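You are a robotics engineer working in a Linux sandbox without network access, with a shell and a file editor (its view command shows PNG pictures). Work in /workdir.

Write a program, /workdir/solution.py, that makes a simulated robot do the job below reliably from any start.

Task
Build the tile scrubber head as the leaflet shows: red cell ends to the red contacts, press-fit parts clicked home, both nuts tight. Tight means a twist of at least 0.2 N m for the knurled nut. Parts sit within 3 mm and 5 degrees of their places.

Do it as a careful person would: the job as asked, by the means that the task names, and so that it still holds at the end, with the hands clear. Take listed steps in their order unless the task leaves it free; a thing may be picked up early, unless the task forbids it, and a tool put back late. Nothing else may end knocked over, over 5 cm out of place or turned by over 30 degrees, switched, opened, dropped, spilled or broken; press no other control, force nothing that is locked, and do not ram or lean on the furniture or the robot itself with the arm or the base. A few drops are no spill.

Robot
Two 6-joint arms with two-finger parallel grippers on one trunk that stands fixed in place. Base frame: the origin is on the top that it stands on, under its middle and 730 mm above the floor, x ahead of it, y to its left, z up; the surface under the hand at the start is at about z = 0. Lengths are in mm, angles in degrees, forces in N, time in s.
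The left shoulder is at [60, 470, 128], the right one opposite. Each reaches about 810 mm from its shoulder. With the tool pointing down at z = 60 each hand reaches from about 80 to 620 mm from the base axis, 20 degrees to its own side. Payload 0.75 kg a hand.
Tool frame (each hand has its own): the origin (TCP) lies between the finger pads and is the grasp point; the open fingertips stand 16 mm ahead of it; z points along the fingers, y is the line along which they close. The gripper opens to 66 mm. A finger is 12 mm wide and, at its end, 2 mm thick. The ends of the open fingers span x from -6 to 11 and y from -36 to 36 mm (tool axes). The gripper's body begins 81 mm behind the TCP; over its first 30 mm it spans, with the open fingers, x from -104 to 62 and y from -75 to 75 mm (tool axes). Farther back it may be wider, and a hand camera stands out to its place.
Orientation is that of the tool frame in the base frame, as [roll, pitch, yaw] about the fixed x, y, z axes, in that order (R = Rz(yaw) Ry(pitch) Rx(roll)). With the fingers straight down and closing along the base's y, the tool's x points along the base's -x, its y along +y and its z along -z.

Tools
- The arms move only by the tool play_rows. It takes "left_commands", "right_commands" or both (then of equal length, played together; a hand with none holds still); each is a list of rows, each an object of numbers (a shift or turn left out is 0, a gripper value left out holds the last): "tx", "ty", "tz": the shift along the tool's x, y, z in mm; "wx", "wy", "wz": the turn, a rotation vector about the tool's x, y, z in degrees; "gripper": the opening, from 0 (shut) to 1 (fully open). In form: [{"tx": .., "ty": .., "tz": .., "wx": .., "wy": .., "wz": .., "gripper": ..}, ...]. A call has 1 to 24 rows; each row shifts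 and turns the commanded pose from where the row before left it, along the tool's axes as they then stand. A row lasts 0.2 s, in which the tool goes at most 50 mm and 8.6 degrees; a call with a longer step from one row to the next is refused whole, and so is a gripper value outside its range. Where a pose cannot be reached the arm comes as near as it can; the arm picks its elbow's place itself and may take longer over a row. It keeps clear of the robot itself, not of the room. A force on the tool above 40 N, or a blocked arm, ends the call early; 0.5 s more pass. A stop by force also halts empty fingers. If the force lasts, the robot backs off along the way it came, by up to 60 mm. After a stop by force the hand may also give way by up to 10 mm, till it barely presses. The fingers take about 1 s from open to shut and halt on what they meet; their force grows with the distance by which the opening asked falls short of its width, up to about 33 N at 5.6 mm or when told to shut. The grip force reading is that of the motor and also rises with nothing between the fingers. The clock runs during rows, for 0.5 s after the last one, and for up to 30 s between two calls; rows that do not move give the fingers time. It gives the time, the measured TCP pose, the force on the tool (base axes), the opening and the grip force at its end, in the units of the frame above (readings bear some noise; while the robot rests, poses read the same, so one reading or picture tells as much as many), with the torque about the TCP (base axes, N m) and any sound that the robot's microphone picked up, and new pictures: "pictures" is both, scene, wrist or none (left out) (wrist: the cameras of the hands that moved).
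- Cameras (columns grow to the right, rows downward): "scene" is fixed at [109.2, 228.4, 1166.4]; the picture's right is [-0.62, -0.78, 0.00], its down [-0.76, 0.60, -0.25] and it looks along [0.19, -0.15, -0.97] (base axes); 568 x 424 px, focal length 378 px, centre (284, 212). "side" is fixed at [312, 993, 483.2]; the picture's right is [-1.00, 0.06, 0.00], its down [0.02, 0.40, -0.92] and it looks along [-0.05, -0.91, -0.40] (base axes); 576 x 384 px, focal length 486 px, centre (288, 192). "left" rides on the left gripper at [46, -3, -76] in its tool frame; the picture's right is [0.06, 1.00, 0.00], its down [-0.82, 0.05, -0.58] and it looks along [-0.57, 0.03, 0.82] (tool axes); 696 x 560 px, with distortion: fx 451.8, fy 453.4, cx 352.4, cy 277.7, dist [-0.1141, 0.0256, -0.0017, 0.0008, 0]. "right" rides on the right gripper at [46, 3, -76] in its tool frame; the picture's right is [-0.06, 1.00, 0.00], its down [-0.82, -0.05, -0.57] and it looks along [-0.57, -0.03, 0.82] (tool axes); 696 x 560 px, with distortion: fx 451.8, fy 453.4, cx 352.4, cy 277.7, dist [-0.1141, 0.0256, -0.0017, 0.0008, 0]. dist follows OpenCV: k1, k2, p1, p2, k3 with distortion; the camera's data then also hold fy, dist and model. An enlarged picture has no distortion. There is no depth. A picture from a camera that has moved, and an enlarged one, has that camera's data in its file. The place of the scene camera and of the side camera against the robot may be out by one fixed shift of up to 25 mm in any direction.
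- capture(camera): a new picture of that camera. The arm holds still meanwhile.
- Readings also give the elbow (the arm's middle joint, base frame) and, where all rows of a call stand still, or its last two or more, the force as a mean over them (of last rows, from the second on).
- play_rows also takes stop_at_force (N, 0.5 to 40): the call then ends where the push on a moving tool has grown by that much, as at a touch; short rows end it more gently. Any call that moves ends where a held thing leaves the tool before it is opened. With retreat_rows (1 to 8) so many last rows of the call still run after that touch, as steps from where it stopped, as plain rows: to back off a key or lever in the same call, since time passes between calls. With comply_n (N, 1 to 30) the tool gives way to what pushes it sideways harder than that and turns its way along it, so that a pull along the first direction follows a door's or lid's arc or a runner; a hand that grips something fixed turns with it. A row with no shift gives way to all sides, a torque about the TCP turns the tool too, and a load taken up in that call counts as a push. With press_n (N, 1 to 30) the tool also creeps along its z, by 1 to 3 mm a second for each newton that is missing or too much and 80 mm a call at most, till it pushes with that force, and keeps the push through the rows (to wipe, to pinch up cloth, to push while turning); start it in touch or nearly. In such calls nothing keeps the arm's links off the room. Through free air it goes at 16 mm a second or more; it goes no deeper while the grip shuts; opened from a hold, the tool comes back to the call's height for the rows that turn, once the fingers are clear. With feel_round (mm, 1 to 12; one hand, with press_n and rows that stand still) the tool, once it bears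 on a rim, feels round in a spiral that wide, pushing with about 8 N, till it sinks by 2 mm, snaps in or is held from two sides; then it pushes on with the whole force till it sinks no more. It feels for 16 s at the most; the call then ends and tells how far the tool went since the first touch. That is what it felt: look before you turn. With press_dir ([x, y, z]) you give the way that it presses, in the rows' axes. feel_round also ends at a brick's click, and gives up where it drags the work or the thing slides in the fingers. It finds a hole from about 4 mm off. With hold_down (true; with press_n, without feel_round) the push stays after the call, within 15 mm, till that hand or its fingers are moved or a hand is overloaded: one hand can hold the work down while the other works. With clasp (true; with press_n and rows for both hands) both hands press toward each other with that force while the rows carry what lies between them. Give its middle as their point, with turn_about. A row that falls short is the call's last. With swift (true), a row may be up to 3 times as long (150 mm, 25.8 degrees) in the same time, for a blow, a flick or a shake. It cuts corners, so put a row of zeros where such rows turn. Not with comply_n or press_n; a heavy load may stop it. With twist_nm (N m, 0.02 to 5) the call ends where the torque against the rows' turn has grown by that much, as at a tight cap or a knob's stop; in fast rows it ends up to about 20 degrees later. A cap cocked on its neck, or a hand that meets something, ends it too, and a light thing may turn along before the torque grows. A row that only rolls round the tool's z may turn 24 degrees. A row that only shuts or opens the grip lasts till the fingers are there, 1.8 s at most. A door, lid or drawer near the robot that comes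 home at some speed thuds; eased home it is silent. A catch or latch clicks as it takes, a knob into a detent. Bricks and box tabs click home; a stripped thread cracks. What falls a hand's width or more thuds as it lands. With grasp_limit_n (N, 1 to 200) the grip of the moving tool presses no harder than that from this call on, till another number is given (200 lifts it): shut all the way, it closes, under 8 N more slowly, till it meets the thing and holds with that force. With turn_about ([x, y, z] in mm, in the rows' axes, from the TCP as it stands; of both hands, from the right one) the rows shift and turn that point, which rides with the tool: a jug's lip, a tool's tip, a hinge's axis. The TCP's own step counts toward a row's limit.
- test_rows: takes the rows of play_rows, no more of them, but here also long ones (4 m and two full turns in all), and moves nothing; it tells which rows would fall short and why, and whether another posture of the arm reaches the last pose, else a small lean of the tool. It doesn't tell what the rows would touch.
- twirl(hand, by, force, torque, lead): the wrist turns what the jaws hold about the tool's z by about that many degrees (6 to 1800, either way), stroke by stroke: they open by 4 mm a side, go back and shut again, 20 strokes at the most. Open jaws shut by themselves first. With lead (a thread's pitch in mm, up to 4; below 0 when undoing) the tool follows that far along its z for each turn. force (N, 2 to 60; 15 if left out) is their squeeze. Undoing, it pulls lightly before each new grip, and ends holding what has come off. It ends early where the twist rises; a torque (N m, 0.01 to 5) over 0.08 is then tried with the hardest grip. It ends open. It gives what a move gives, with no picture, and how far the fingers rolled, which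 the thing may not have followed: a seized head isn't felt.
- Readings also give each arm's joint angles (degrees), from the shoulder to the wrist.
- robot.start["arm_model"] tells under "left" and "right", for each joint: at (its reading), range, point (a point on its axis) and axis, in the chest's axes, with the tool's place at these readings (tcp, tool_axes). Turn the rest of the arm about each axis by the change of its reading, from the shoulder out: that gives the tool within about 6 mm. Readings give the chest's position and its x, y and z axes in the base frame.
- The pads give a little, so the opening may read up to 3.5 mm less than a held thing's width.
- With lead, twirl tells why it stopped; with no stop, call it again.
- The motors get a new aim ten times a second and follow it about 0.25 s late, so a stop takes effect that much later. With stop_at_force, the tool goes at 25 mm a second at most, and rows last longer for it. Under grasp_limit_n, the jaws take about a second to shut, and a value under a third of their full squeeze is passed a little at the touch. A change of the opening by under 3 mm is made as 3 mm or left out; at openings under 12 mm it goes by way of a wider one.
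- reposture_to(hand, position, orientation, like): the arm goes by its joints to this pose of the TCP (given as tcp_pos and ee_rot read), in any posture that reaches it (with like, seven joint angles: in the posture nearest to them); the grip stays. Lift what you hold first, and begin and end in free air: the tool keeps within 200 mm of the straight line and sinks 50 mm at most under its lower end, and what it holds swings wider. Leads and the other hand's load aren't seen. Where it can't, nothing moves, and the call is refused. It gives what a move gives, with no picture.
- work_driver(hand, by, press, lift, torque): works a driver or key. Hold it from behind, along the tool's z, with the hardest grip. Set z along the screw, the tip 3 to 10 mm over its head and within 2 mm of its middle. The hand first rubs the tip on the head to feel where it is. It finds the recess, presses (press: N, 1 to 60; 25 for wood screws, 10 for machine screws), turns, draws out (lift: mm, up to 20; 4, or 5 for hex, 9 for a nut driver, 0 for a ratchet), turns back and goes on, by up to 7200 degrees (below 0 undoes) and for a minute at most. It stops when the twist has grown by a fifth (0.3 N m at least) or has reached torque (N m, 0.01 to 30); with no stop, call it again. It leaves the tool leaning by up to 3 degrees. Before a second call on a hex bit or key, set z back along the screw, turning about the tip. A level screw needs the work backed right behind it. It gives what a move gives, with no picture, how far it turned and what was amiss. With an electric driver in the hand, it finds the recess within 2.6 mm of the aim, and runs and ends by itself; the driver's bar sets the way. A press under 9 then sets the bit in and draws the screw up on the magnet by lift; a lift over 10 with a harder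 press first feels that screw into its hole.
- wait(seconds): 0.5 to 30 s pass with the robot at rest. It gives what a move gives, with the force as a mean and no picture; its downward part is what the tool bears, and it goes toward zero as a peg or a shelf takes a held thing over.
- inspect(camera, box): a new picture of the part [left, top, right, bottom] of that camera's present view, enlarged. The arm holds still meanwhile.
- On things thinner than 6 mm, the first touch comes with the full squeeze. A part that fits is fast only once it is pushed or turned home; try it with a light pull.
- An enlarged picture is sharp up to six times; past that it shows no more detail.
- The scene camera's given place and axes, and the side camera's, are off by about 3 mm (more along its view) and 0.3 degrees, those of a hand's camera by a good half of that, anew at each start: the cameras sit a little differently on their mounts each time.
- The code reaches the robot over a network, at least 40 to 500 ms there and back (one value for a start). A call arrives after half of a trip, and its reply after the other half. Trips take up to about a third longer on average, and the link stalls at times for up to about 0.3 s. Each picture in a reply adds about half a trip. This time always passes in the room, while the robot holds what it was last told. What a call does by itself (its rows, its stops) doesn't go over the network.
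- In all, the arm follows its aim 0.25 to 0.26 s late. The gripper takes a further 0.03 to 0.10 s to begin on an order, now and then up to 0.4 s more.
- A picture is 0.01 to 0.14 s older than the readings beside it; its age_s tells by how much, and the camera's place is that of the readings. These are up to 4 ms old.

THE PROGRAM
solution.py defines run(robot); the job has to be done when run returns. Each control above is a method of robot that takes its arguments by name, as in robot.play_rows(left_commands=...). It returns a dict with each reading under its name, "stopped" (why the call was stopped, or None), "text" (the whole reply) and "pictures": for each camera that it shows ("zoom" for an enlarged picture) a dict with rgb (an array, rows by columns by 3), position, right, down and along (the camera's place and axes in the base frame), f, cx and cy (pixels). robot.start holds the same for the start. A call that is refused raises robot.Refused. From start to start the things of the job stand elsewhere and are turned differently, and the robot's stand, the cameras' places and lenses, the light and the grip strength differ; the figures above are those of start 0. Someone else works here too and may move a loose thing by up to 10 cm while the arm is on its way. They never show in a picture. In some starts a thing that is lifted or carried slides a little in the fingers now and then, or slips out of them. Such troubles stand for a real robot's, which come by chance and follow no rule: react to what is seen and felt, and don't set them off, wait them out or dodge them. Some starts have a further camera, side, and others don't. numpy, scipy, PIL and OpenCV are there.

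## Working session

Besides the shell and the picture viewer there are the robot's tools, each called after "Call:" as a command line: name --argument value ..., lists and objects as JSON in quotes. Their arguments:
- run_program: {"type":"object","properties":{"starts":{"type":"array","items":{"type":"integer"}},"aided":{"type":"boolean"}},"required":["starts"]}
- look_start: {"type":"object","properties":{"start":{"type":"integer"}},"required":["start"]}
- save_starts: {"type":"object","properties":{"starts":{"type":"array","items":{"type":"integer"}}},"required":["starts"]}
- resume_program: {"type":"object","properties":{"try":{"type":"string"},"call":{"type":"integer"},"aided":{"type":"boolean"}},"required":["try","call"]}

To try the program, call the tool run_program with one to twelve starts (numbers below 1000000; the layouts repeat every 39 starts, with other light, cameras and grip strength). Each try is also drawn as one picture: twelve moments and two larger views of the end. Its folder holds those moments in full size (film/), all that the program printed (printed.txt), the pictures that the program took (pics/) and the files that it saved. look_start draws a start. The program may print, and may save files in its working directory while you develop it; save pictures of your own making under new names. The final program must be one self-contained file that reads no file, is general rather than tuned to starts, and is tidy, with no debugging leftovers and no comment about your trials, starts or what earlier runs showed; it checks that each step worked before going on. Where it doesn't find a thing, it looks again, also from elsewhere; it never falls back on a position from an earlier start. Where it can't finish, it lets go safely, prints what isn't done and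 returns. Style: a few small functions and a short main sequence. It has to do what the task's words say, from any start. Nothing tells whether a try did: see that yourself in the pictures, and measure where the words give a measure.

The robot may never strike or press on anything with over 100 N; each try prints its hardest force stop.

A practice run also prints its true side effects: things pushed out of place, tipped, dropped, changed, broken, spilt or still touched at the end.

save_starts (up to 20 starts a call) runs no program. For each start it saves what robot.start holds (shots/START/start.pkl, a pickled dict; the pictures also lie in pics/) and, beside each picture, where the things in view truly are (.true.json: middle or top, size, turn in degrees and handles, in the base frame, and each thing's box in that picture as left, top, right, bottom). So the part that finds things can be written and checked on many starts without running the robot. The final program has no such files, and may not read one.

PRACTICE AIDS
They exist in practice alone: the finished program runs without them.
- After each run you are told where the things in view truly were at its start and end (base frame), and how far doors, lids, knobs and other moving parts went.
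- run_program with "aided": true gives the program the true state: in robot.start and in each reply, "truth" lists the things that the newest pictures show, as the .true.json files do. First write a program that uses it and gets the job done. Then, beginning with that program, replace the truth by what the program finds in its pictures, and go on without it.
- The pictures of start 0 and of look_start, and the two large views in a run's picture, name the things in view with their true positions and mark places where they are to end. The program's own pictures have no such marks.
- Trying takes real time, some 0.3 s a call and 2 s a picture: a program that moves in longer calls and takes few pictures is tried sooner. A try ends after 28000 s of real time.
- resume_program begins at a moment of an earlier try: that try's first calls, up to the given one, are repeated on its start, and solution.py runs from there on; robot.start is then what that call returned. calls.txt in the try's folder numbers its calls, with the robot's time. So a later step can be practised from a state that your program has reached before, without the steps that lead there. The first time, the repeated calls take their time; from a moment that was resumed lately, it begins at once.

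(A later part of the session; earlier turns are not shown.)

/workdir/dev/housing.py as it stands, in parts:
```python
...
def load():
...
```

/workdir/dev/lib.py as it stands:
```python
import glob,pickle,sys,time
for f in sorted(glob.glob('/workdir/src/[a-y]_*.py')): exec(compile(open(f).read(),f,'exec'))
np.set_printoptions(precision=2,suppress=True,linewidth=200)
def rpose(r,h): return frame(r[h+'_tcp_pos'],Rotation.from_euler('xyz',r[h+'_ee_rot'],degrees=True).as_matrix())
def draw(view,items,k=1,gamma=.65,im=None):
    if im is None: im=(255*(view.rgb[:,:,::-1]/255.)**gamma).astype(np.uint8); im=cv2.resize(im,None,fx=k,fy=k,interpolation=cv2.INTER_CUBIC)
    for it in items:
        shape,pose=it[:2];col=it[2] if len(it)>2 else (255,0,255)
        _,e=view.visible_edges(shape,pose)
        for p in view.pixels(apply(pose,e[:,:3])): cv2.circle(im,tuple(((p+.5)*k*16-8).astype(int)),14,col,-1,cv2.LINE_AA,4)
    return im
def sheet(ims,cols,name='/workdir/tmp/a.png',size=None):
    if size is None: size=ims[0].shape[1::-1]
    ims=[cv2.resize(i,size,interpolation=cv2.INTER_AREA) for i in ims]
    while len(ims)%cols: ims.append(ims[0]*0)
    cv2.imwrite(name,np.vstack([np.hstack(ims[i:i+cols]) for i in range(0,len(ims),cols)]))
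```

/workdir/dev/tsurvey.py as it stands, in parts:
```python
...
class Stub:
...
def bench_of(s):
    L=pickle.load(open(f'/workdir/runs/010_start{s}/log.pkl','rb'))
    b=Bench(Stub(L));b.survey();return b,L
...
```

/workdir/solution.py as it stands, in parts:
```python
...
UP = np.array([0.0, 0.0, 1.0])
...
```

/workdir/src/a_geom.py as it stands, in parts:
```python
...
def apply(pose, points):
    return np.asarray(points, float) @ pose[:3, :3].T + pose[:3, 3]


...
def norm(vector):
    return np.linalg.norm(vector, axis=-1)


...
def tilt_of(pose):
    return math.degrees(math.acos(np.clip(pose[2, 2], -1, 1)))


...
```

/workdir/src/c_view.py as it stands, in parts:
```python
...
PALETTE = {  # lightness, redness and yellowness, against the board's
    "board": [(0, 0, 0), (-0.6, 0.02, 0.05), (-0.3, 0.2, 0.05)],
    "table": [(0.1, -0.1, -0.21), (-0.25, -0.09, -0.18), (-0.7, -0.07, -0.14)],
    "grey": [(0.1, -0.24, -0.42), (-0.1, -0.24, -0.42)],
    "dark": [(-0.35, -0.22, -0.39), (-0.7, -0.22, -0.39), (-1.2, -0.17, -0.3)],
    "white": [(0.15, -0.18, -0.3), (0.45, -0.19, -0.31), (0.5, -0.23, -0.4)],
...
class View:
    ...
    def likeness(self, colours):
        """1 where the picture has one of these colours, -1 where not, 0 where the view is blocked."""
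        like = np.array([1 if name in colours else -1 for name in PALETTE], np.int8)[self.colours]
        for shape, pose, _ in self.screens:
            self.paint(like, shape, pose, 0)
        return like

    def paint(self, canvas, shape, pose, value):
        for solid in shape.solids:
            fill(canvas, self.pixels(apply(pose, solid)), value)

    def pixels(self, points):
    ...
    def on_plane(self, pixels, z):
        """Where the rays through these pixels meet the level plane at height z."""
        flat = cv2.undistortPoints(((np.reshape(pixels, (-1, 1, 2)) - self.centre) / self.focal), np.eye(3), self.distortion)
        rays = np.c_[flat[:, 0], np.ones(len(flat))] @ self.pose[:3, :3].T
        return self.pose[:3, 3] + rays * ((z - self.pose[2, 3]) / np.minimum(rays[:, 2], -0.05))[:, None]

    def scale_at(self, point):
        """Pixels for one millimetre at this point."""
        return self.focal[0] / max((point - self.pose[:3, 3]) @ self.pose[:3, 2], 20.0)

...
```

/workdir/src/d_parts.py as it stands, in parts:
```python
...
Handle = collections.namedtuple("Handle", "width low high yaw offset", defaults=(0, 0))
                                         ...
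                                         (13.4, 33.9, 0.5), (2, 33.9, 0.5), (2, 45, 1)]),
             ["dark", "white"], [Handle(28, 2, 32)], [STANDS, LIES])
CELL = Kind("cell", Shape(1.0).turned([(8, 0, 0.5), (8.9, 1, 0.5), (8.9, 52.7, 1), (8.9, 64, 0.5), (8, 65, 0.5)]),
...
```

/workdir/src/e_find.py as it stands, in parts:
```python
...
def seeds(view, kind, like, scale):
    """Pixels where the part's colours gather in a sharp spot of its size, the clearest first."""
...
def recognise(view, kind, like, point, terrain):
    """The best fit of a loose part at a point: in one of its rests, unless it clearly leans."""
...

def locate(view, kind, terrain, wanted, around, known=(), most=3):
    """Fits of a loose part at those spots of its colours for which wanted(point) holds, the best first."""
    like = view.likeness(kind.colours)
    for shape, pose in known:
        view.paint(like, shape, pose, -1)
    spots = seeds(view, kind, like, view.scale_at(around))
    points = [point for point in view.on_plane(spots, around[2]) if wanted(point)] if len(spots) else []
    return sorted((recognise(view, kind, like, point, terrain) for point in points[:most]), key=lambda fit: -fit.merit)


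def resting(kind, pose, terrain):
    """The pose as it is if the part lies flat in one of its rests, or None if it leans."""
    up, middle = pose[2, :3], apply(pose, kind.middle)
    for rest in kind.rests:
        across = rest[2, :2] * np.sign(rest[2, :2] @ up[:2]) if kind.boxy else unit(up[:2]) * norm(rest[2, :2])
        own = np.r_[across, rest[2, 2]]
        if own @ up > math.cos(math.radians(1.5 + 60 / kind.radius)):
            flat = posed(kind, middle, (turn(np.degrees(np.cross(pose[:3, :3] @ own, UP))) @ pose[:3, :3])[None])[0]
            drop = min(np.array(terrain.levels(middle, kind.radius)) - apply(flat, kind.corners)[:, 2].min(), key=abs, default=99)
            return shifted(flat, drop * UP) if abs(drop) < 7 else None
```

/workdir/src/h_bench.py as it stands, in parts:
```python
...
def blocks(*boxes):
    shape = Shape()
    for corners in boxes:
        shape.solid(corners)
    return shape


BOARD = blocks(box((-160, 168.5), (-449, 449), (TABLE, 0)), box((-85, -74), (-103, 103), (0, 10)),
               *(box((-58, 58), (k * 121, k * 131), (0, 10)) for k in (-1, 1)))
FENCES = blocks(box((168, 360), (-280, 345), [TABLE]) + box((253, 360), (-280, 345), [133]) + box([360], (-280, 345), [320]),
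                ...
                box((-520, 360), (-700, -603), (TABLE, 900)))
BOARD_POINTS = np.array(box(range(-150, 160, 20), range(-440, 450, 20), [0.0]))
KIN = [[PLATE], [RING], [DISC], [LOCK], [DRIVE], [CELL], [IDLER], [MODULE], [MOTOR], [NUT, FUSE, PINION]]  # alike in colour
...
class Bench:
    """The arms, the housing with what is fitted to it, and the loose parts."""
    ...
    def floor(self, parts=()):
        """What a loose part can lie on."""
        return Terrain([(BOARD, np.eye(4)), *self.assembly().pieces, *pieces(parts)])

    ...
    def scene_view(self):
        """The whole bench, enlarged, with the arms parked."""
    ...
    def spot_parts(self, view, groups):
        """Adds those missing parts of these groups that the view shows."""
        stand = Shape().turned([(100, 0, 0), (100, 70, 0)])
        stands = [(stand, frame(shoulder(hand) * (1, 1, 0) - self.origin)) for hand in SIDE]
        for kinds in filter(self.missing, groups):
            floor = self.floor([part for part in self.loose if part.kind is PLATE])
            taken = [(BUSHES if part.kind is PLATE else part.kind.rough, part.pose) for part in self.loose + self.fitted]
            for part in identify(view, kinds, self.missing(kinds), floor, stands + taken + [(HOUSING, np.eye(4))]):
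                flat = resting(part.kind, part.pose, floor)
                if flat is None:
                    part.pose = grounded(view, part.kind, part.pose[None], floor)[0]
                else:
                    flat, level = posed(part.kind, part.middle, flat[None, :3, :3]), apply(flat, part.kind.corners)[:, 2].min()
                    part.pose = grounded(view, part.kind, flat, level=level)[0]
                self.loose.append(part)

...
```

View /workdir/tmp/a.png

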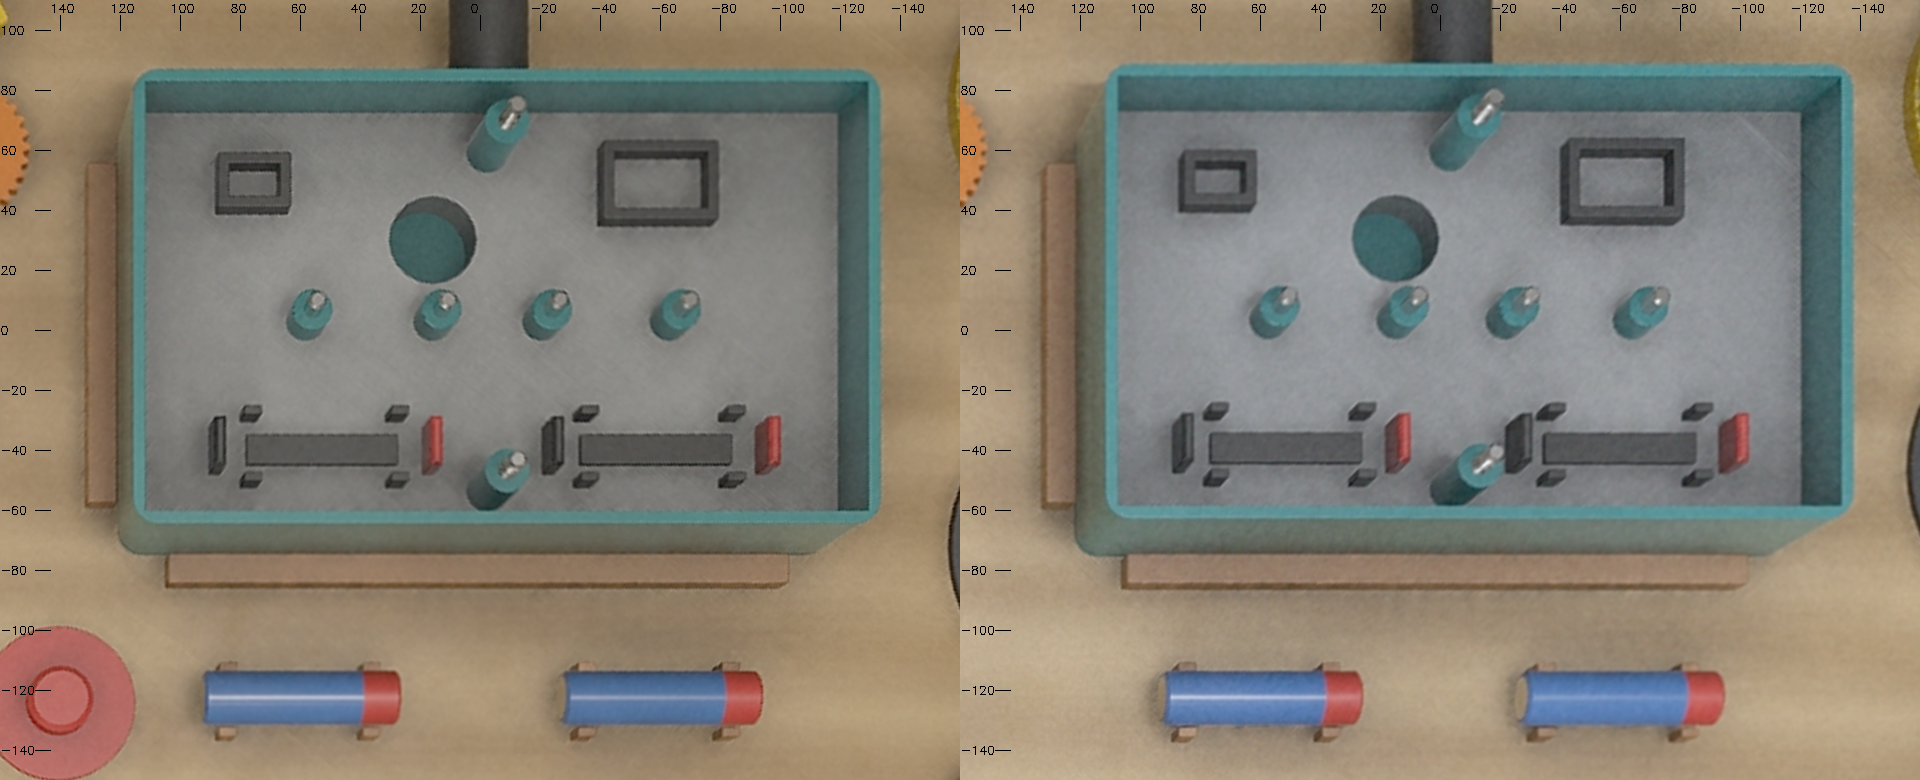

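View /workdir/tmp/b.png

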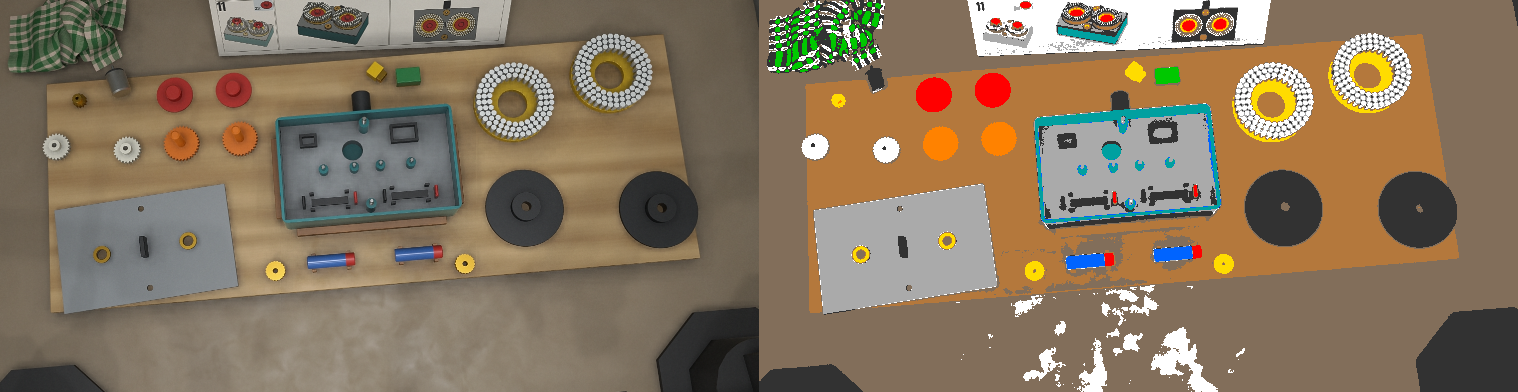

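```bash
cd /workdir; python3 - <<'E'
import re
p='src/e_find.py';s=open(p).read()
old=s[s.index("def locate("):s.index("def resting(")]
new='''def locate(view, kind, terrain, wanted, around, known=(), most=3):
    """Fits of a loose part at those spots of its colours for which wanted(point) holds, the best first."""
    like, fits = view.likeness(kind.colours), []
    for shape, pose in known:
        view.paint(like, shape, pose, -1)
    spots = seeds(view, kind, like, view.scale_at(around))
    for point in filter(wanted, view.on_plane(spots, around[2]) if len(spots) else []):
        explained = any(fit.merit > 0.5 and norm(apply(fit.pose, kind.middle) - point) < 1.1 * kind.radius for fit in fits)
        if len(fits) < most and not explained:
            fits.append(recognise(view, kind, like, point, terrain))
    return sorted(fits, key=lambda fit: -fit.merit)


'''
s=s.replace(old,new);open(p,'w').write(s)
p='src/h_bench.py';s=open(p).read()
s=s.replace('''               *(box((-58, 58), (k * 121, k * 131), (0, 10)) for k in (-1, 1)))''','''               *(box((-58, 58), (k * 121, k * 131), (0, 10)) for k in (-1, 1)),
               *(box((-134, -110), (k * 60 - 27, k * 60 + 27), (0, 4.1)) for k in (-1, 1)))''')
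s=s.replace('''BOARD_POINTS =''','''SURROUNDS = blocks(box((185, 330), (-700, 700), (TABLE, 0)), box((-400, 330), (-700, -598), (TABLE, 0)),
                   box((-400, 330), (602, 700), (TABLE - 1, TABLE)), box((171, 330), (-280, 320), (TABLE, 0)))
BOARD_POINTS =''')
s=s.replace("stands + taken + [(HOUSING, np.eye(4))]","stands + taken + [(HOUSING, np.eye(4)), (SURROUNDS, np.eye(4))]")
open(p,'w').write(s)
E
(OMP_NUM_THREADS=1 python3 dev/tsurvey.py 0 1 2 3 4 > tmp/o1.txt 2>&1 &  OMP_NUM_THREADS=1 python3 dev/tsurvey.py 5 6 7 8 9 > tmp/o2.txt 2>&1; wait); cat tmp/o1.txt tmp/o2.txt
```

```text
start 0 origin [392.9    5.11  17.  ] 10.2s missing [] [np.float64(1.0), np.float64(1.0)]
  shift [-2.51 -0.24 -0.13]
   control module [  5.77  -2.61 -17.  ] tilt 0 true 0 [146.36  -6.97  -4.  ]
   battery cell [ 1.27 -0.03 -4.1 ] tilt -0 true 5 [-122.14   59.61    8.9 ]
start 1 origin [395.5  -41.87  17.  ] 9.6s missing [] [np.float64(1.0), np.float64(1.0)]
  shift [0.27 3.18 0.  ]
   brush ring [-1.68  5.4   4.97] tilt 13 true 17 [ 102.09 -451.55   17.97]
   motor [-431.59 -340.82  -26.  ] tilt 90 true 0 [-301.82   -5.77   -3.  ]
   battery cell [ 0.99 -0.72 -4.1 ] tilt 0 true 5 [-122.24   59.32    8.9 ]
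start 2 origin [388.96   7.72  17.  ] 9.2s missing ['brush lock'] [np.float64(1.0), np.float64(1.0)]
  shift [-6.13  2.94  0.  ]
   idler gear [-0.28 -0.49  0.21] tilt 34 true 39 [-172.37  286.73    0.21]
   idler gear [-1.25 -1.88  3.84] tilt 55 true 56 [ 59.66 456.33   5.84]
   battery cell [ 0.67  0.27 -4.1 ] tilt 0 true 4 [-122.42   60.48    8.9 ]
start 3 origin [396.9    1.46  17.  ] 10.4s missing [] [np.float64(1.0), np.float64(1.0)]
  shift [ 1.48 -3.76  0.  ]
   brush ring [  32.11 -138.77   -0.5 ] tilt 0 true 0 [ 111.69 -354.     14.5 ]
   battery cell [ 1.36 -0.02 -4.1 ] tilt -0 true 5 [-122.06   59.75    8.9 ]
start 4 origin [397.97  15.82  17.  ] 9.0s missing ['motor'] [np.float64(1.0), np.float64(1.0)]
  none for motor
  shift [ 2.52 10.86  0.  ]
   pinion [-6.   -7.66 14.59] tilt 107 true 104 [114.54 459.38   5.59]
   battery cell [ 1.15  0.68 -4.1 ] tilt 0 true 5 [-122.31   60.72    8.9 ]
start 5 origin [390.43  -0.26  17.  ] 11.4s missing ['motor'] [np.float64(1.0), np.float64(1.0)]
  none for motor
  shift [-5.02 -5.68  0.  ]
   brush ring [  31.39 -143.19   -0.5 ] tilt 0 true 0 [ 110.94 -358.61   14.5 ]
   battery cell [ 1.2   0.49 -4.1 ] tilt -0 true 5 [-122.25   60.07    8.9 ]
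start 6 origin [399.17  -0.29  17.  ] 9.7s missing ['motor'] [np.float64(1.0), np.float64(1.0)]
  none for motor
  shift [ 3.51 -5.66  0.  ]
   battery cell [ 1.66  0.46 -4.1 ] tilt -0 true 5 [-122.     60.09    8.9 ]
start 7 origin [390.76 -45.77  17.  ] 10.9s missing ['motor'] [np.float64(1.0), np.float64(1.0)]
  none for motor
  shift [-4.69 -1.09  0.  ]
   brush ring [  55.3  -152.12   -0.5 ] tilt 0 true 0 [ 134.84 -367.44   14.5 ]
   drive gear [-2.72 -4.24  5.12] tilt 33 true 34 [144.83 465.44  22.12]
   battery cell [ 1.45  1.32 -4.1 ] tilt -0 true 5 [-122.     61.01    8.9 ]
start 8 origin [403.66  -1.28  17.  ] 9.1s missing [] [np.float64(1.0), np.float64(1.0)]
  shift [ 8.2  -6.31  0.  ]
   idler gear [-0.46 -0.22  2.06] tilt 9 true 0 [118.09 437.75  10.06]
   motor [-373.66  176.13  -17.  ] tilt 90 true 90 [-226.12  526.1    -3.  ]
   control module [  6.62  -4.95 -17.  ] tilt 0 true 0 [151.17 -97.99  -4.  ]
   battery cell [ 1.55 -0.65 -4.1 ] tilt -0 true 5 [-121.91   59.31    8.9 ]
start 9 origin [405.25   8.98  17.  ] 8.9s missing ['motor'] [np.float64(1.0), np.float64(1.0)]
  none for motor
  shift [9.63 3.98 0.  ]
   battery cell [ 1.43 -0.38 -4.1 ] tilt -0 true 5 [-122.19   59.62    8.9 ]
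```

```bash
cd /workdir; cat > tmp/mot.py <<'E'
exec(open('/workdir/dev/tsurvey.py').read().split("if __name__")[0])
ims=[]
cols=np.array([(60,120,180),(90,110,130),(170,170,170),(50,50,50),(255,255,255),(0,220,255),(0,130,255),(0,0,255),(0,200,0),(255,100,0),(160,160,0)],np.uint8)
for s in range(10):
    L=pickle.load(open(f'/workdir/runs/010_start{s}/log.pkl','rb'))
    b=Bench(Stub(L));v=b.scene_view()
    T=[t for t in L['start']['truth'] if t['name']=='motor'][0]
    sh={0:(-2.5,-.2),1:(.3,3.2),2:(-6.1,2.9),3:(1.5,-3.8),4:(2.5,10.9),5:(-5,-5.7),6:(3.5,-5.7),7:(-4.7,-1.1),8:(8.2,-6.3),9:(9.6,4)}[s]
    p=np.array(T['centre'])-b.origin+[*sh,0]
    x,y=v.pixels(p).astype(int)
    like=v.likeness(MOTOR.colours);v.paint(like,SURROUNDS,np.eye(4),-1)
    sp=seeds(v,MOTOR,like,v.scale_at(UP*10));d=norm(sp-[x,y]);f=recognise(v,MOTOR,like,p,b.floor())
    im=draw(v,[(MOTOR.shape,f.pose)],k=1)
    im=np.pad(v.rgb,((160,160),(160,160),(0,0)))[y+110:y+210,x+110:x+210,::-1]
    ims+=[(255*(im/255.)**.7).astype(np.uint8),cols[np.pad(v.colours,160)[y+110:y+210,x+110:x+210]]]
    print(s,p,T['tilt'],(x,y),v.size,'seed rank',d.argmin(),d.min(),'merit',f.merit,f.score,apply(f.pose,MOTOR.middle)-p)
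sheet(ims,8,size=(220,220))
E
OMP_NUM_THREADS=1 python3 tmp/mot.py
```

```text
0 [135.6  346.69  14.  ] 90 (np.int64(260), np.int64(775)) [1608 1426] seed rank 7 5.70087712549569 merit 0.5207633639233988 0.6291780460226984 [ 1.08 -0.16 -3.16]
1 [129.8  335.07  23.  ] 0 (np.int64(334), np.int64(750)) [1566 1478] seed rank 2 3.605551275463989 merit 0.27116391336454604 0.6228288887434906 [ 3.84 -0.03 -3.22]
2 [118.94 493.18  -3.  ] 90 (np.int64(33), np.int64(186)) [1561  735] seed rank 3 7.3824115301167 merit 0.7691568949421566 0.5654878592749012 [ 0.63  1.02 -2.25]
3 [148.6  333.74  14.  ] 90 (np.int64(265), np.int64(409)) [1654 1073] seed rank 16 10.606601717798213 merit 0.06028773919940554 0.32052165879203925 [-0.28 -8.38 14.31]
4 [153.53 393.08  14.  ] 90 (np.int64(382), np.int64(93)) [1657 1150] seed rank 38 6.670832032063167 merit 0.2563403747164164 0.5845047322728418 [ 0.39  0.32 -1.8 ]
5 [161.57 343.56  14.  ] 90 (np.int64(231), np.int64(158)) [1518  784] seed rank 4 0.7071067811865476 merit 0.15797096899807728 0.3822058218639157 [-4.93 -3.86  8.45]
6 [ -6.67 565.59  -3.  ] 90 (np.int64(-47), np.int64(303)) [1578  683] seed rank 1 252.56385331238513 merit -6.2528721410504104 0.0 [ 0.86 -6.72  9.11]
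7 [103.54 325.67  14.  ] 90 (np.int64(567), np.int64(252)) [1512 1404] seed rank 47 6.519202405202649 merit 0.4109838723204042 0.6768804758306172 [ 0.76  0.2  -1.8 ]
8 [147.54 349.98  14.  ] 90 (np.int64(244), np.int64(794)) [1554 1461] seed rank 11 11.597413504743201 merit 0.3831778349373044 0.5294105592667336 [ 0.07 -0.19 -1.48]
9 [147.35 360.02  14.  ] 90 (np.int64(217), np.int64(507)) [1575  965] seed rank 4 1.5811388300841898 merit 0.18885750623496994 0.45700972144832896 [-0.85 -2.25  6.87]
```

View /workdir/tmp/a.png

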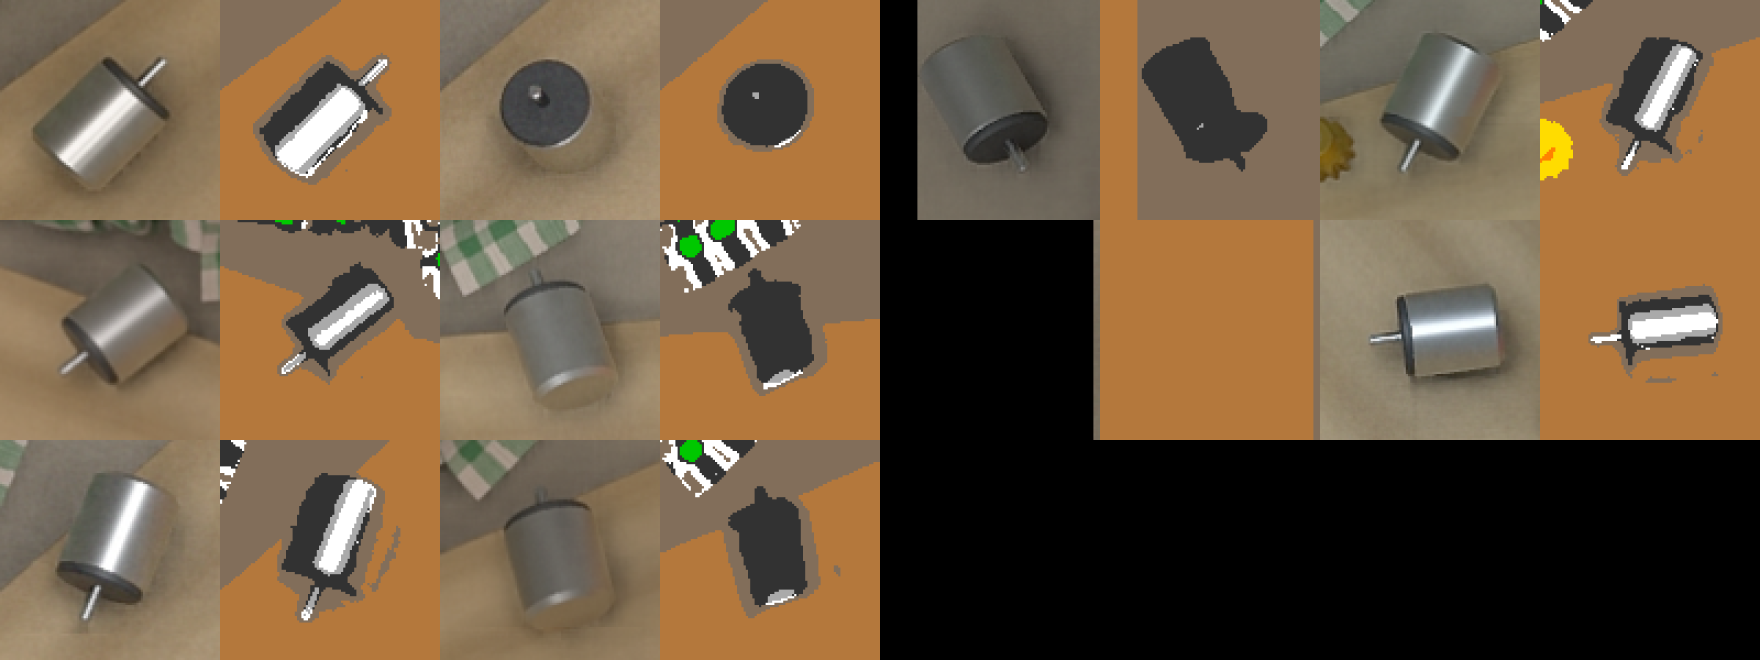

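```bash
cd /workdir; python3 - <<'E'
p='src/c_view.py';s=open(p).read()
s=s.replace('''        """1 where the picture has one of these colours, -1 where not, 0 where the view is blocked."""
        like = np.array([1 if name in colours else -1 for name in PALETTE], np.int8)[self.colours]
''','''        """1 where the picture has one of these colours, -1 where not, 0 where the view is blocked or a shiny part may mirror."""
        like = np.array([1 if name in colours else 0 if name == "table" and "shiny" in colours else -1 for name in PALETTE], np.int8)
        like = like[self.colours]
''')
open(p,'w').write(s)
p='src/d_parts.py';s=open(p).read()
s=s.replace('''["dark", "white"], [Handle(28''','''["dark", "grey", "white", "shiny"], [Handle(28''')
open(p,'w').write(s)
E
cat > tmp/dbg.py <<'E'
exec(open('/workdir/dev/tsurvey.py').read().split("if __name__")[0])
_loc=locate
def locate(view,kind,*a,**k):
    r=_loc(view,kind,*a,**k)
    if kind.name in sys.argv[1].split(','): print('  ',kind.name,' | '.join('%s t%.0f m%.2f s%.2f'%(apply(f.pose,kind.middle).round(),tilt_of(f.pose),f.merit,f.score) for f in r))
    return r
for s in map(int,sys.argv[2:]):
    print(s);b,L=bench_of(s)
    print('   true',[(np.array(t['centre'])-b.origin).round() for t in L['start']['truth'] if t['name'] in sys.argv[1].split(',')])
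E
(OMP_NUM_THREADS=1 python3 tmp/dbg.py "brush ring,motor" 0 1 2 3 4 > tmp/o1.txt 2>&1 &  OMP_NUM_THREADS=1 python3 tmp/dbg.py "brush ring,motor" 5 6 7 8 9 > tmp/o2.txt 2>&1; wait); cat tmp/o1.txt tmp/o2.txt
```

```text
0
   brush ring [  80. -215.   15.] t1 m1.58 s0.68 | [ 118. -372.   13.] t1 m1.52 s0.68 | [-113.  434.   13.] t0 m0.43 s0.06 | [-141.  431.   24.] t0 m0.42 s0.09 | [-123.  305.   11.] t0 m0.39 s0.07
   motor [137. 347.  11.] t91 m0.82 s0.63 | [-62. 456.  19.] t90 m0.52 s0.20 | [-98. 261.  20.] t73 m0.44 s0.20 | [-176.  155.    8.] t114 m0.15 s0.16
   true [array([  82., -215.,   15.]), array([ 120., -371.,   15.]), array([138., 347.,  14.])]
1
   brush ring [  80. -216.   13.] t1 m1.55 s0.67 | [ 101. -449.   22.] t13 m0.75 s0.47 | [-90. 419.   9.] t0 m0.46 s0.08 | [-118.  431.   27.] t0 m0.41 s0.09 | [-147.  305.    7.] t0 m0.40 s0.08
   motor [-122.  482.   31.] t56 m0.46 s0.21 | [-36. 421.  23.] t73 m0.46 s0.20 | [134. 335.  19.] t22 m0.34 s0.63 | [-176.  163.   -3.] t126 m0.15 s0.18
   true [array([  79., -218.,   15.]), array([ 103., -460.,   13.]), array([129., 332.,  23.])]
2
   brush ring [  91. -442.   12.] t1 m1.56 s0.69 | [  79. -214.   18.] t1 m1.49 s0.67 | [-52. 241.  14.] t0 m0.40 s0.09 | [-70. 361.  21.] t0 m0.37 s0.09 | [-55. 364.  13.] t0 m0.34 s0.06
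   motor [120. 494.  -6.] t91 m0.93 s0.57 | [ -3. 393.  18.] t90 m0.49 s0.20 | [ -3. 207.  17.] t90 m0.43 s0.17 | [-102.  393.   19.] t90 m0.32 s0.06
   true [array([  86., -218.,   15.]), array([  97., -446.,   15.]), array([125., 490.,  -3.])]
3
   brush ring [ 114. -357.    9.] t1 m1.59 s0.68 | [-132.  386.   11.] t0 m0.41 s0.06 | [-147.  260.   12.] t0 m0.38 s0.08 | [-181.  265.   23.] t0 m0.38 s0.10 | [-152.  386.   23.] t0 m0.37 s0.08
   motor [150. 333.  12.] t90 m0.70 s0.59 | [  79. -260.   13.] t90 m0.69 s0.43 | [-190.  428.   16.] t90 m0.47 s0.18 | [-77. 407.  19.] t106 m0.18 s0.22
   true [array([  78., -211.,   15.]), array([ 110., -350.,   15.]), array([147., 338.,  14.])]
4
   brush ring [  79. -215.   17.] t1 m1.57 s0.66 | [  64. -458.   11.] t16 m1.38 s0.65 | [-203.  324.   21.] t0 m0.43 s0.08 | [-200.  306.   24.] t0 m0.41 s0.08 | [-77. 337.  13.] t0 m0.37 s0.07
   motor [-243.  357.   30.] t56 m0.45 s0.20 | [-30. 307.  30.] t40 m0.30 s0.16 | [-289. -378.    7.] t0 m0.02 s0.08 | [-243. -424.    7.] t0 m-0.04 s0.06
   true [array([  77., -226.,   15.]), array([  60., -469.,   13.]), array([151., 382.,  14.])]
5
   brush ring [ 111. -359.   14.] t1 m1.59 s0.65 | [-86. 247.  22.] t0 m0.42 s0.08 | [-64. 250.  13.] t0 m0.41 s0.09 | [-84. 372.  26.] t20 m0.40 s0.10 | [-104.  362.   47.] t29 m0.35 s0.10
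   motor [  89. -259.   15.] t90 m0.61 s0.39 | [-20. 221.  18.] t90 m0.39 s0.18 | [157. 340.  23.] t163 m0.28 s0.38 | [-136.  200.   25.] t0 m0.24 s0.19
   true [array([  85., -210.,   15.]), array([ 116., -353.,   15.]), array([167., 349.,  14.])]
6
   brush ring [  80. -215.   16.] t1 m1.57 s0.69 | [ 132. -370.   16.] t1 m1.34 s0.66 | [-144.  256.   12.] t0 m0.43 s0.10 | [-159.  381.   23.] t0 m0.40 s0.09 | [-142.  382.   12.] t0 m0.39 s0.07
   motor [-104.  420.   22.] t71 m0.44 s0.21 | [-98. 232.  28.] t52 m0.29 s0.17 | [-175.  165.   -3.] t90 m0.13 s0.14 | [-231. -433.    8.] t0 m-0.13 s0.07
   true [array([  76., -210.,   15.]), array([ 129., -365.,   15.]), array([-10., 571.,  -3.])]
7
   brush ring [ 135. -367.   15.] t1 m1.32 s0.66 | [-208.  347.   17.] t0 m0.47 s0.11 | [-204.  305.   56.] t45 m0.44 s0.13 | [-93. 339.  54.] t34 m0.40 s0.14 | [-87. 346.  43.] t40 m0.38 s0.10
   motor [  99. -253.   13.] t90 m0.63 s0.40 | [-219.  276.   -2.] t90 m0.38 s0.18 | [-38. 348.  20.] t90 m0.27 s0.09 | [-270.  376.   19.] t118 m-0.02 s0.06
   true [array([  84., -214.,   15.]), array([ 139., -367.,   15.]), array([108., 327.,  14.])]
8
   brush ring [  80. -215.   14.] t1 m1.55 s0.67 | [  31. -456.   19.] t15 m1.28 s0.65 | [-83. 363.   7.] t0 m0.45 s0.09 | [-108.  380.   28.] t0 m0.41 s0.09 | [-153.  258.    7.] t0 m0.40 s0.09
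   motor [-228.  525.   -8.] t90 m0.55 s0.29 | [158. 351.  -5.] t90 m0.45 s0.36 | [-221.  560.    2.] t90 m0.45 s0.23 | [-291. -353.    5.] t0 m0.40 s0.34
   true [array([  71., -209.,   15.]), array([  25., -454.,   12.]), array([139., 356.,  14.])]
9
   brush ring [  80. -215.   13.] t1 m1.62 s0.67 | [  89. -453.    5.] t1 m1.58 s0.68 | [-63. 402.   6.] t0 m0.42 s0.05 | [-69. 274.   7.] t0 m0.42 s0.08 | [-94. 277.  28.] t0 m0.38 s0.07
   motor [-44. 228.  14.] t90 m0.46 s0.18 | [143. 357.  25.] t17 m0.30 s0.36 | [-176.  162.   -4.] t90 m0.15 s0.10 | [-239. -433.    8.] t0 m0.04 s0.09
   true [array([  70., -219.,   15.]), array([  76., -452.,   15.]), array([138., 356.,  14.])]
```

```bash
cd /workdir; python3 - <<'E'
p='src/h_bench.py';s=open(p).read()
s=s.replace('''            taken = [(BUSHES if part.kind is PLATE else part.kind.rough, part.pose) for part in self.loose + self.fitted]
''','''            tray = PLATE.rough if "grey" in kinds[0].colours else BUSHES
            taken = [(tray if part.kind is PLATE else part.kind.rough, part.pose) for part in self.loose + self.fitted]
''')
open(p,'w').write(s)
E
(OMP_NUM_THREADS=1 python3 tmp/dbg.py "brush ring,motor" 0 1 2 3 4 > tmp/o1.txt 2>&1 &  OMP_NUM_THREADS=1 python3 tmp/dbg.py "brush ring,motor" 5 6 7 8 9 > tmp/o2.txt 2>&1; wait); cat tmp/o1.txt tmp/o2.txt
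```

```text
0
   brush ring [  80. -215.   15.] t1 m1.58 s0.68 | [ 118. -372.   13.] t1 m1.52 s0.68 | [-211.  258.   -9.] t0 m-0.53 s0.05 | [120. 210.  54.] t45 m-0.67 s0.20 | [ 94. 333.  21.] t0 m-1.06 s0.09
   motor [137. 347.  11.] t91 m0.82 s0.63 | [-287. -101.   -4.] t90 m0.39 s0.17 | [-200.  232.   -5.] t90 m0.18 s0.04 | [-176.  155.    8.] t114 m0.15 s0.16
   true [array([  82., -215.,   15.]), array([ 120., -371.,   15.]), array([138., 347.,  14.])]
1
   brush ring [  80. -216.   13.] t1 m1.55 s0.67 | [ 101. -449.   22.] t13 m0.75 s0.47 | [-238.  248.   22.] t46 m-0.23 s0.06 | [-254.  258.   41.] t49 m-0.24 s0.06 | [ 55. 423.  58.] t46 m-0.97 s0.08
   motor [-302.   -6.   -5.] t90 m0.37 s0.17 | [134. 335.  19.] t22 m0.34 s0.63 | [-242.  350.    2.] t117 m0.16 s0.19 | [-176.  163.   -3.] t126 m0.15 s0.18
   true [array([  79., -218.,   15.]), array([ 103., -460.,   13.]), array([129., 332.,  23.])]
2
   brush ring [  91. -442.   12.] t1 m1.56 s0.69 | [  79. -214.   18.] t1 m1.49 s0.67 | [ 51. 462.  44.] t45 m-0.74 s0.14 | [-212.   -5.   -7.] t0 m-0.79 s0.07 | [-155.  251.   50.] t47 m-1.09 s0.05
   motor [120. 494.  -6.] t91 m0.93 s0.57 | [-171.   15.   14.] t90 m0.20 s0.21 | [-173.    4.    7.] t117 m0.16 s0.19 | [-173.  148.    5.] t0 m0.01 s0.11
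   true [array([  86., -218.,   15.]), array([  97., -446.,   15.]), array([125., 490.,  -3.])]
3
   brush ring [  80. -215.   14.] t1 m1.64 s0.68 | [ 114. -357.    9.] t1 m1.59 s0.68 | [ 58. 398.  54.] t44 m-0.89 s0.13 | [-225.  250.   23.] t8 m-1.00 s0.05 | [ 65. 305.  54.] t46 m-1.06 s0.12
   motor [150. 333.  12.] t90 m0.70 s0.59 | [-176.  163.   -4.] t90 m0.12 s0.11 | [-233.  422.    7.] t0 m-0.10 s0.05 | [-284.  363.    8.] t0 m-0.12 s0.05
   true [array([  78., -211.,   15.]), array([ 110., -350.,   15.]), array([147., 338.,  14.])]
4
   brush ring [  79. -215.   17.] t1 m1.57 s0.66 | [  64. -458.   11.] t16 m1.38 s0.65 | [ 77. 463.  38.] t47 m-0.63 s0.17 | [ 69. 312.  55.] t46 m-0.99 s0.08 | [-145. -108.   49.] t44 m-1.10 s0.09
   motor [154. 394.  11.] t90 m0.57 s0.58 | [-176.   -4.   -5.] t90 m0.04 s0.13 | [-289. -378.    7.] t0 m0.02 s0.08 | [-243. -424.    7.] t0 m-0.04 s0.06
   true [array([  77., -226.,   15.]), array([  60., -469.,   13.]), array([151., 382.,  14.])]
5
   brush ring [ 111. -359.   14.] t1 m1.59 s0.65 | [  80. -215.   15.] t1 m1.59 s0.66 | [-212.  -20.   -7.] t0 m-0.74 s0.05 | [ 87. 415.  53.] t45 m-0.81 s0.12 | [ 71. 318.  53.] t48 m-1.03 s0.11
   motor [157. 340.  23.] t163 m0.28 s0.38 | [-174.  152.    5.] t0 m-0.01 s0.12 | [-184.    1.   -4.] t90 m-0.01 s0.06 | [-232.  406.    6.] t0 m-0.21 s0.03
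   true [array([  85., -210.,   15.]), array([ 116., -353.,   15.]), array([167., 349.,  14.])]
6
   brush ring [  80. -215.   16.] t1 m1.57 s0.69 | [ 132. -370.   16.] t1 m1.34 s0.66 | [ 88. 416.  52.] t45 m-0.84 s0.09 | [ 88. 413.  43.] t46 m-0.84 s0.09 | [-210.  163.   12.] t2 m-0.90 s0.04
   motor [-175.  163.   -3.] t90 m0.14 s0.14 | [-177.    4.    9.] t122 m0.04 s0.17 | [-235.  420.    7.] t0 m0.04 s0.13 | [-231. -433.    8.] t0 m-0.13 s0.07
   true [array([  76., -210.,   15.]), array([ 129., -365.,   15.]), array([-10., 571.,  -3.])]
7
   brush ring [  80. -215.   16.] t1 m1.50 s0.68 | [ 135. -367.   15.] t1 m1.32 s0.66 | [ 50. 386.  52.] t47 m-0.53 s0.14 | [-62. 145.  75.] t43 m-1.02 s0.13 | [-143. -106.   21.] t0 m-1.14 s0.09
   motor [105. 326.  12.] t90 m0.70 s0.68 | [-300.  397.   -8.] t90 m-0.15 s0.12 | [-308. -314.    8.] t0 m-0.16 s0.03 | [-228. -379.    8.] t0 m-0.23 s0.03
   true [array([  84., -214.,   15.]), array([ 139., -367.,   15.]), array([108., 327.,  14.])]
8
   brush ring [  80. -215.   14.] t1 m1.55 s0.67 | [  31. -456.   19.] t15 m1.28 s0.65 | [-268.  265.   58.] t49 m-0.46 s0.08 | [-260.  248.   41.] t44 m-0.60 s0.06 | [102. 398.  61.] t41 m-0.84 s0.14
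   motor [-228.  525.   -8.] t90 m0.55 s0.29 | [158. 351.  -5.] t90 m0.45 s0.36 | [-221.  560.    2.] t90 m0.45 s0.23 | [-291. -353.    5.] t0 m0.40 s0.34
   true [array([  71., -209.,   15.]), array([  25., -454.,   12.]), array([139., 356.,  14.])]
9
   brush ring [  80. -215.   13.] t1 m1.62 s0.67 | [  89. -453.    5.] t1 m1.58 s0.68 | [ 52. 388.  52.] t45 m-0.71 s0.11 | [ 54. 359.  46.] t45 m-0.95 s0.10 | [-188.  187.   37.] t46 m-1.06 s0.03
   motor [143. 357.  25.] t17 m0.30 s0.36 | [-176.  162.   -4.] t90 m0.15 s0.10 | [-239. -433.    8.] t0 m0.04 s0.09 | [-284. -377.   -1.] t90 m-0.08 s0.08
   true [array([  70., -219.,   15.]), array([  76., -452.,   15.]), array([138., 356.,  14.])]
```

```bash
cd /workdir; cat dev/exp1.py; python3 - <<'E'
import pickle
L=pickle.load(open('/workdir/runs/006_start0/log.pkl','rb'))
print(type(L),len(L))
for x in L:
    print(x[0],list(x[2]['pictures']) if x[2].get('pictures') else '',end='; ')
E
```

```text
import pickle
LOG=[]
class Arm:
    def __init__(s,robot,hand):
        s.robot,s.hand=robot,hand;s.take(robot.start);s.aim=s.q.copy();s.slack=np.array([.25,1.1,.5,.3,.5,.4]);s.dir=np.zeros(6)
    def take(s,r):
        h=s.hand;s.r=r;s.pose=frame(r[h+'_tcp_pos'],Rotation.from_euler('xyz',r[h+'_ee_rot'],degrees=True).as_matrix());s.q=inverse(h,s.pose)
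    def play(s,aims,tag,grip=None,**k):
        rows=[];A=forward(s.hand,s.aim)[0]
        for a in aims:
            B=forward(s.hand,a)[0];n=int(max(norm(gap(A,B)[:3])/48,norm(gap(A,B)[3:])/8.3))+1;g=gap(A,B);P=A
            for i in range(n):
                Q=nudged(A,g*(i+1)/n);d=inv(P)@Q;rows.append(dict(zip(('tx','ty','tz','wx','wy','wz'),map(float,np.r_[d[:3,3],turn_of(d)]))));P=Q
            A=B
        if grip is not None: rows[0]['gripper']=grip
        q0,a0=s.q,s.aim;s.aim=aims[-1].copy()
        while rows:
            s.take(s.robot.play_rows(**{s.hand+'_commands':rows[:24]},**k));rows=rows[24:]
            if s.r['stopped'] or 'out of reach' in s.r['text']: print(tag,s.r['stopped'],'reach' in s.r['text']);s.aim=s.q.copy();break
        LOG.append(dict(tag=tag,h=s.hand,q0=q0,a0=a0,q=s.q,aim=s.aim,r={k:v for k,v in s.r.items() if k!='pictures'}))
    def follow(s,path,tag,share=.8,still=0,**k):
        lag=s.aim-s.q;q=s.q;aims=[]
        for i,p in enumerate(path):
            d=np.where(np.abs(p-q)>.015,np.sign(p-q),0)
            new=np.where(d!=0,d*np.maximum(d*lag,share*s.slack),lag)
            if np.abs(new-lag).max()>.1: aims.append(q+new)
            lag=new;q=p;aims.append(q+lag)
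        s.play(aims+[aims[-1]]*still,tag,**k);LOG[-1]['goal']=path[-1]
    def go(s,T,tag,step=30,**k):
        g=gap(s.pose,T);n=int(1.5*max(norm(g[:3])/step,norm(g[3:])/8))+1;t=(np.arange(n)+1)/n;t=t*t*(3-2*t)
        s.follow([inverse(s.hand,nudged(s.pose,g*x)) for x in t],tag,**k)
def mk(h,p,tilt=0,spin=0,az=0):
    d=np.array(p)-shoulder(h);return frame(p,rz(math.degrees(math.atan2(d[1],d[0]))+az)@ry(180-tilt)@rz(spin))
def run(robot):
    rng=np.random.default_rng(1)
    A={h:Arm(robot,h) for h in SIDE}
    for h,a in A.items(): a.go(mk(h,[20,-SIDE[h]*205,240],0,-SIDE[h]*90),'park',45)
    pic=robot.capture(camera='scene')
    for h,a in A.items():
        sg=-SIDE[h]
        a.go(mk(h,[190,sg*100,200],0),'via',45,grip=0)
        for az in (0,45):
            for k in range(3):
                T=mk(h,[185+rng.uniform(-8,8),-sg*110+rng.uniform(-8,8),80+rng.uniform(-8,8)],28+rng.uniform(-2,2),0,az*sg)
                a.go(T,'far',45 if k==0 else 10)
                for i in range(4): a.go(T,'settle')
                a.follow([a.q],'rest',still=1)
            T[2,3]=30;a.go(T,'down',10);a.go(T,'settle')
            q1=inverse(h,shifted(T,[0,0,-10]));dq=q1-inverse(h,T)
            for i in range(9):
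                a.play([a.aim+dq/2,a.aim+dq,a.aim+dq,a.aim+dq,a.aim+dq],'press')
                if a.r['stopped'] or abs(a.r[h+'_mean force'][2])>27: break
            T[2,3]=80;a.play([a.q],'unload');a.go(T,'up',20)
        a.go(mk(h,[190,sg*100,200],0),'via',45);a.go(mk(h,[20,sg*205,240],0,sg*90),'park',45)
    pickle.dump(LOG,open('log.pkl','wb'))
<class 'list'> 36
start ['scene', 'right', 'left', 'side']; right ; left ; scene ['scene']; zoom ['zoom']; zoom ['zoom']; zoom ['zoom']; zoom ['zoom']; zoom ['zoom']; zoom ['zoom']; zoom ['zoom']; zoom ['zoom']; right ; right ; right ['right']; right ['right']; right ; right ; right ['right']; right ['right']; right ; right ; right ['right']; right ['right']; right ; right ; right ['right']; right ['right']; right ; right ; left ; left ; left ['left']; zoomcontrol module ['zoom']; left ['left']; zoomcontrol module ['zoom']; 
```

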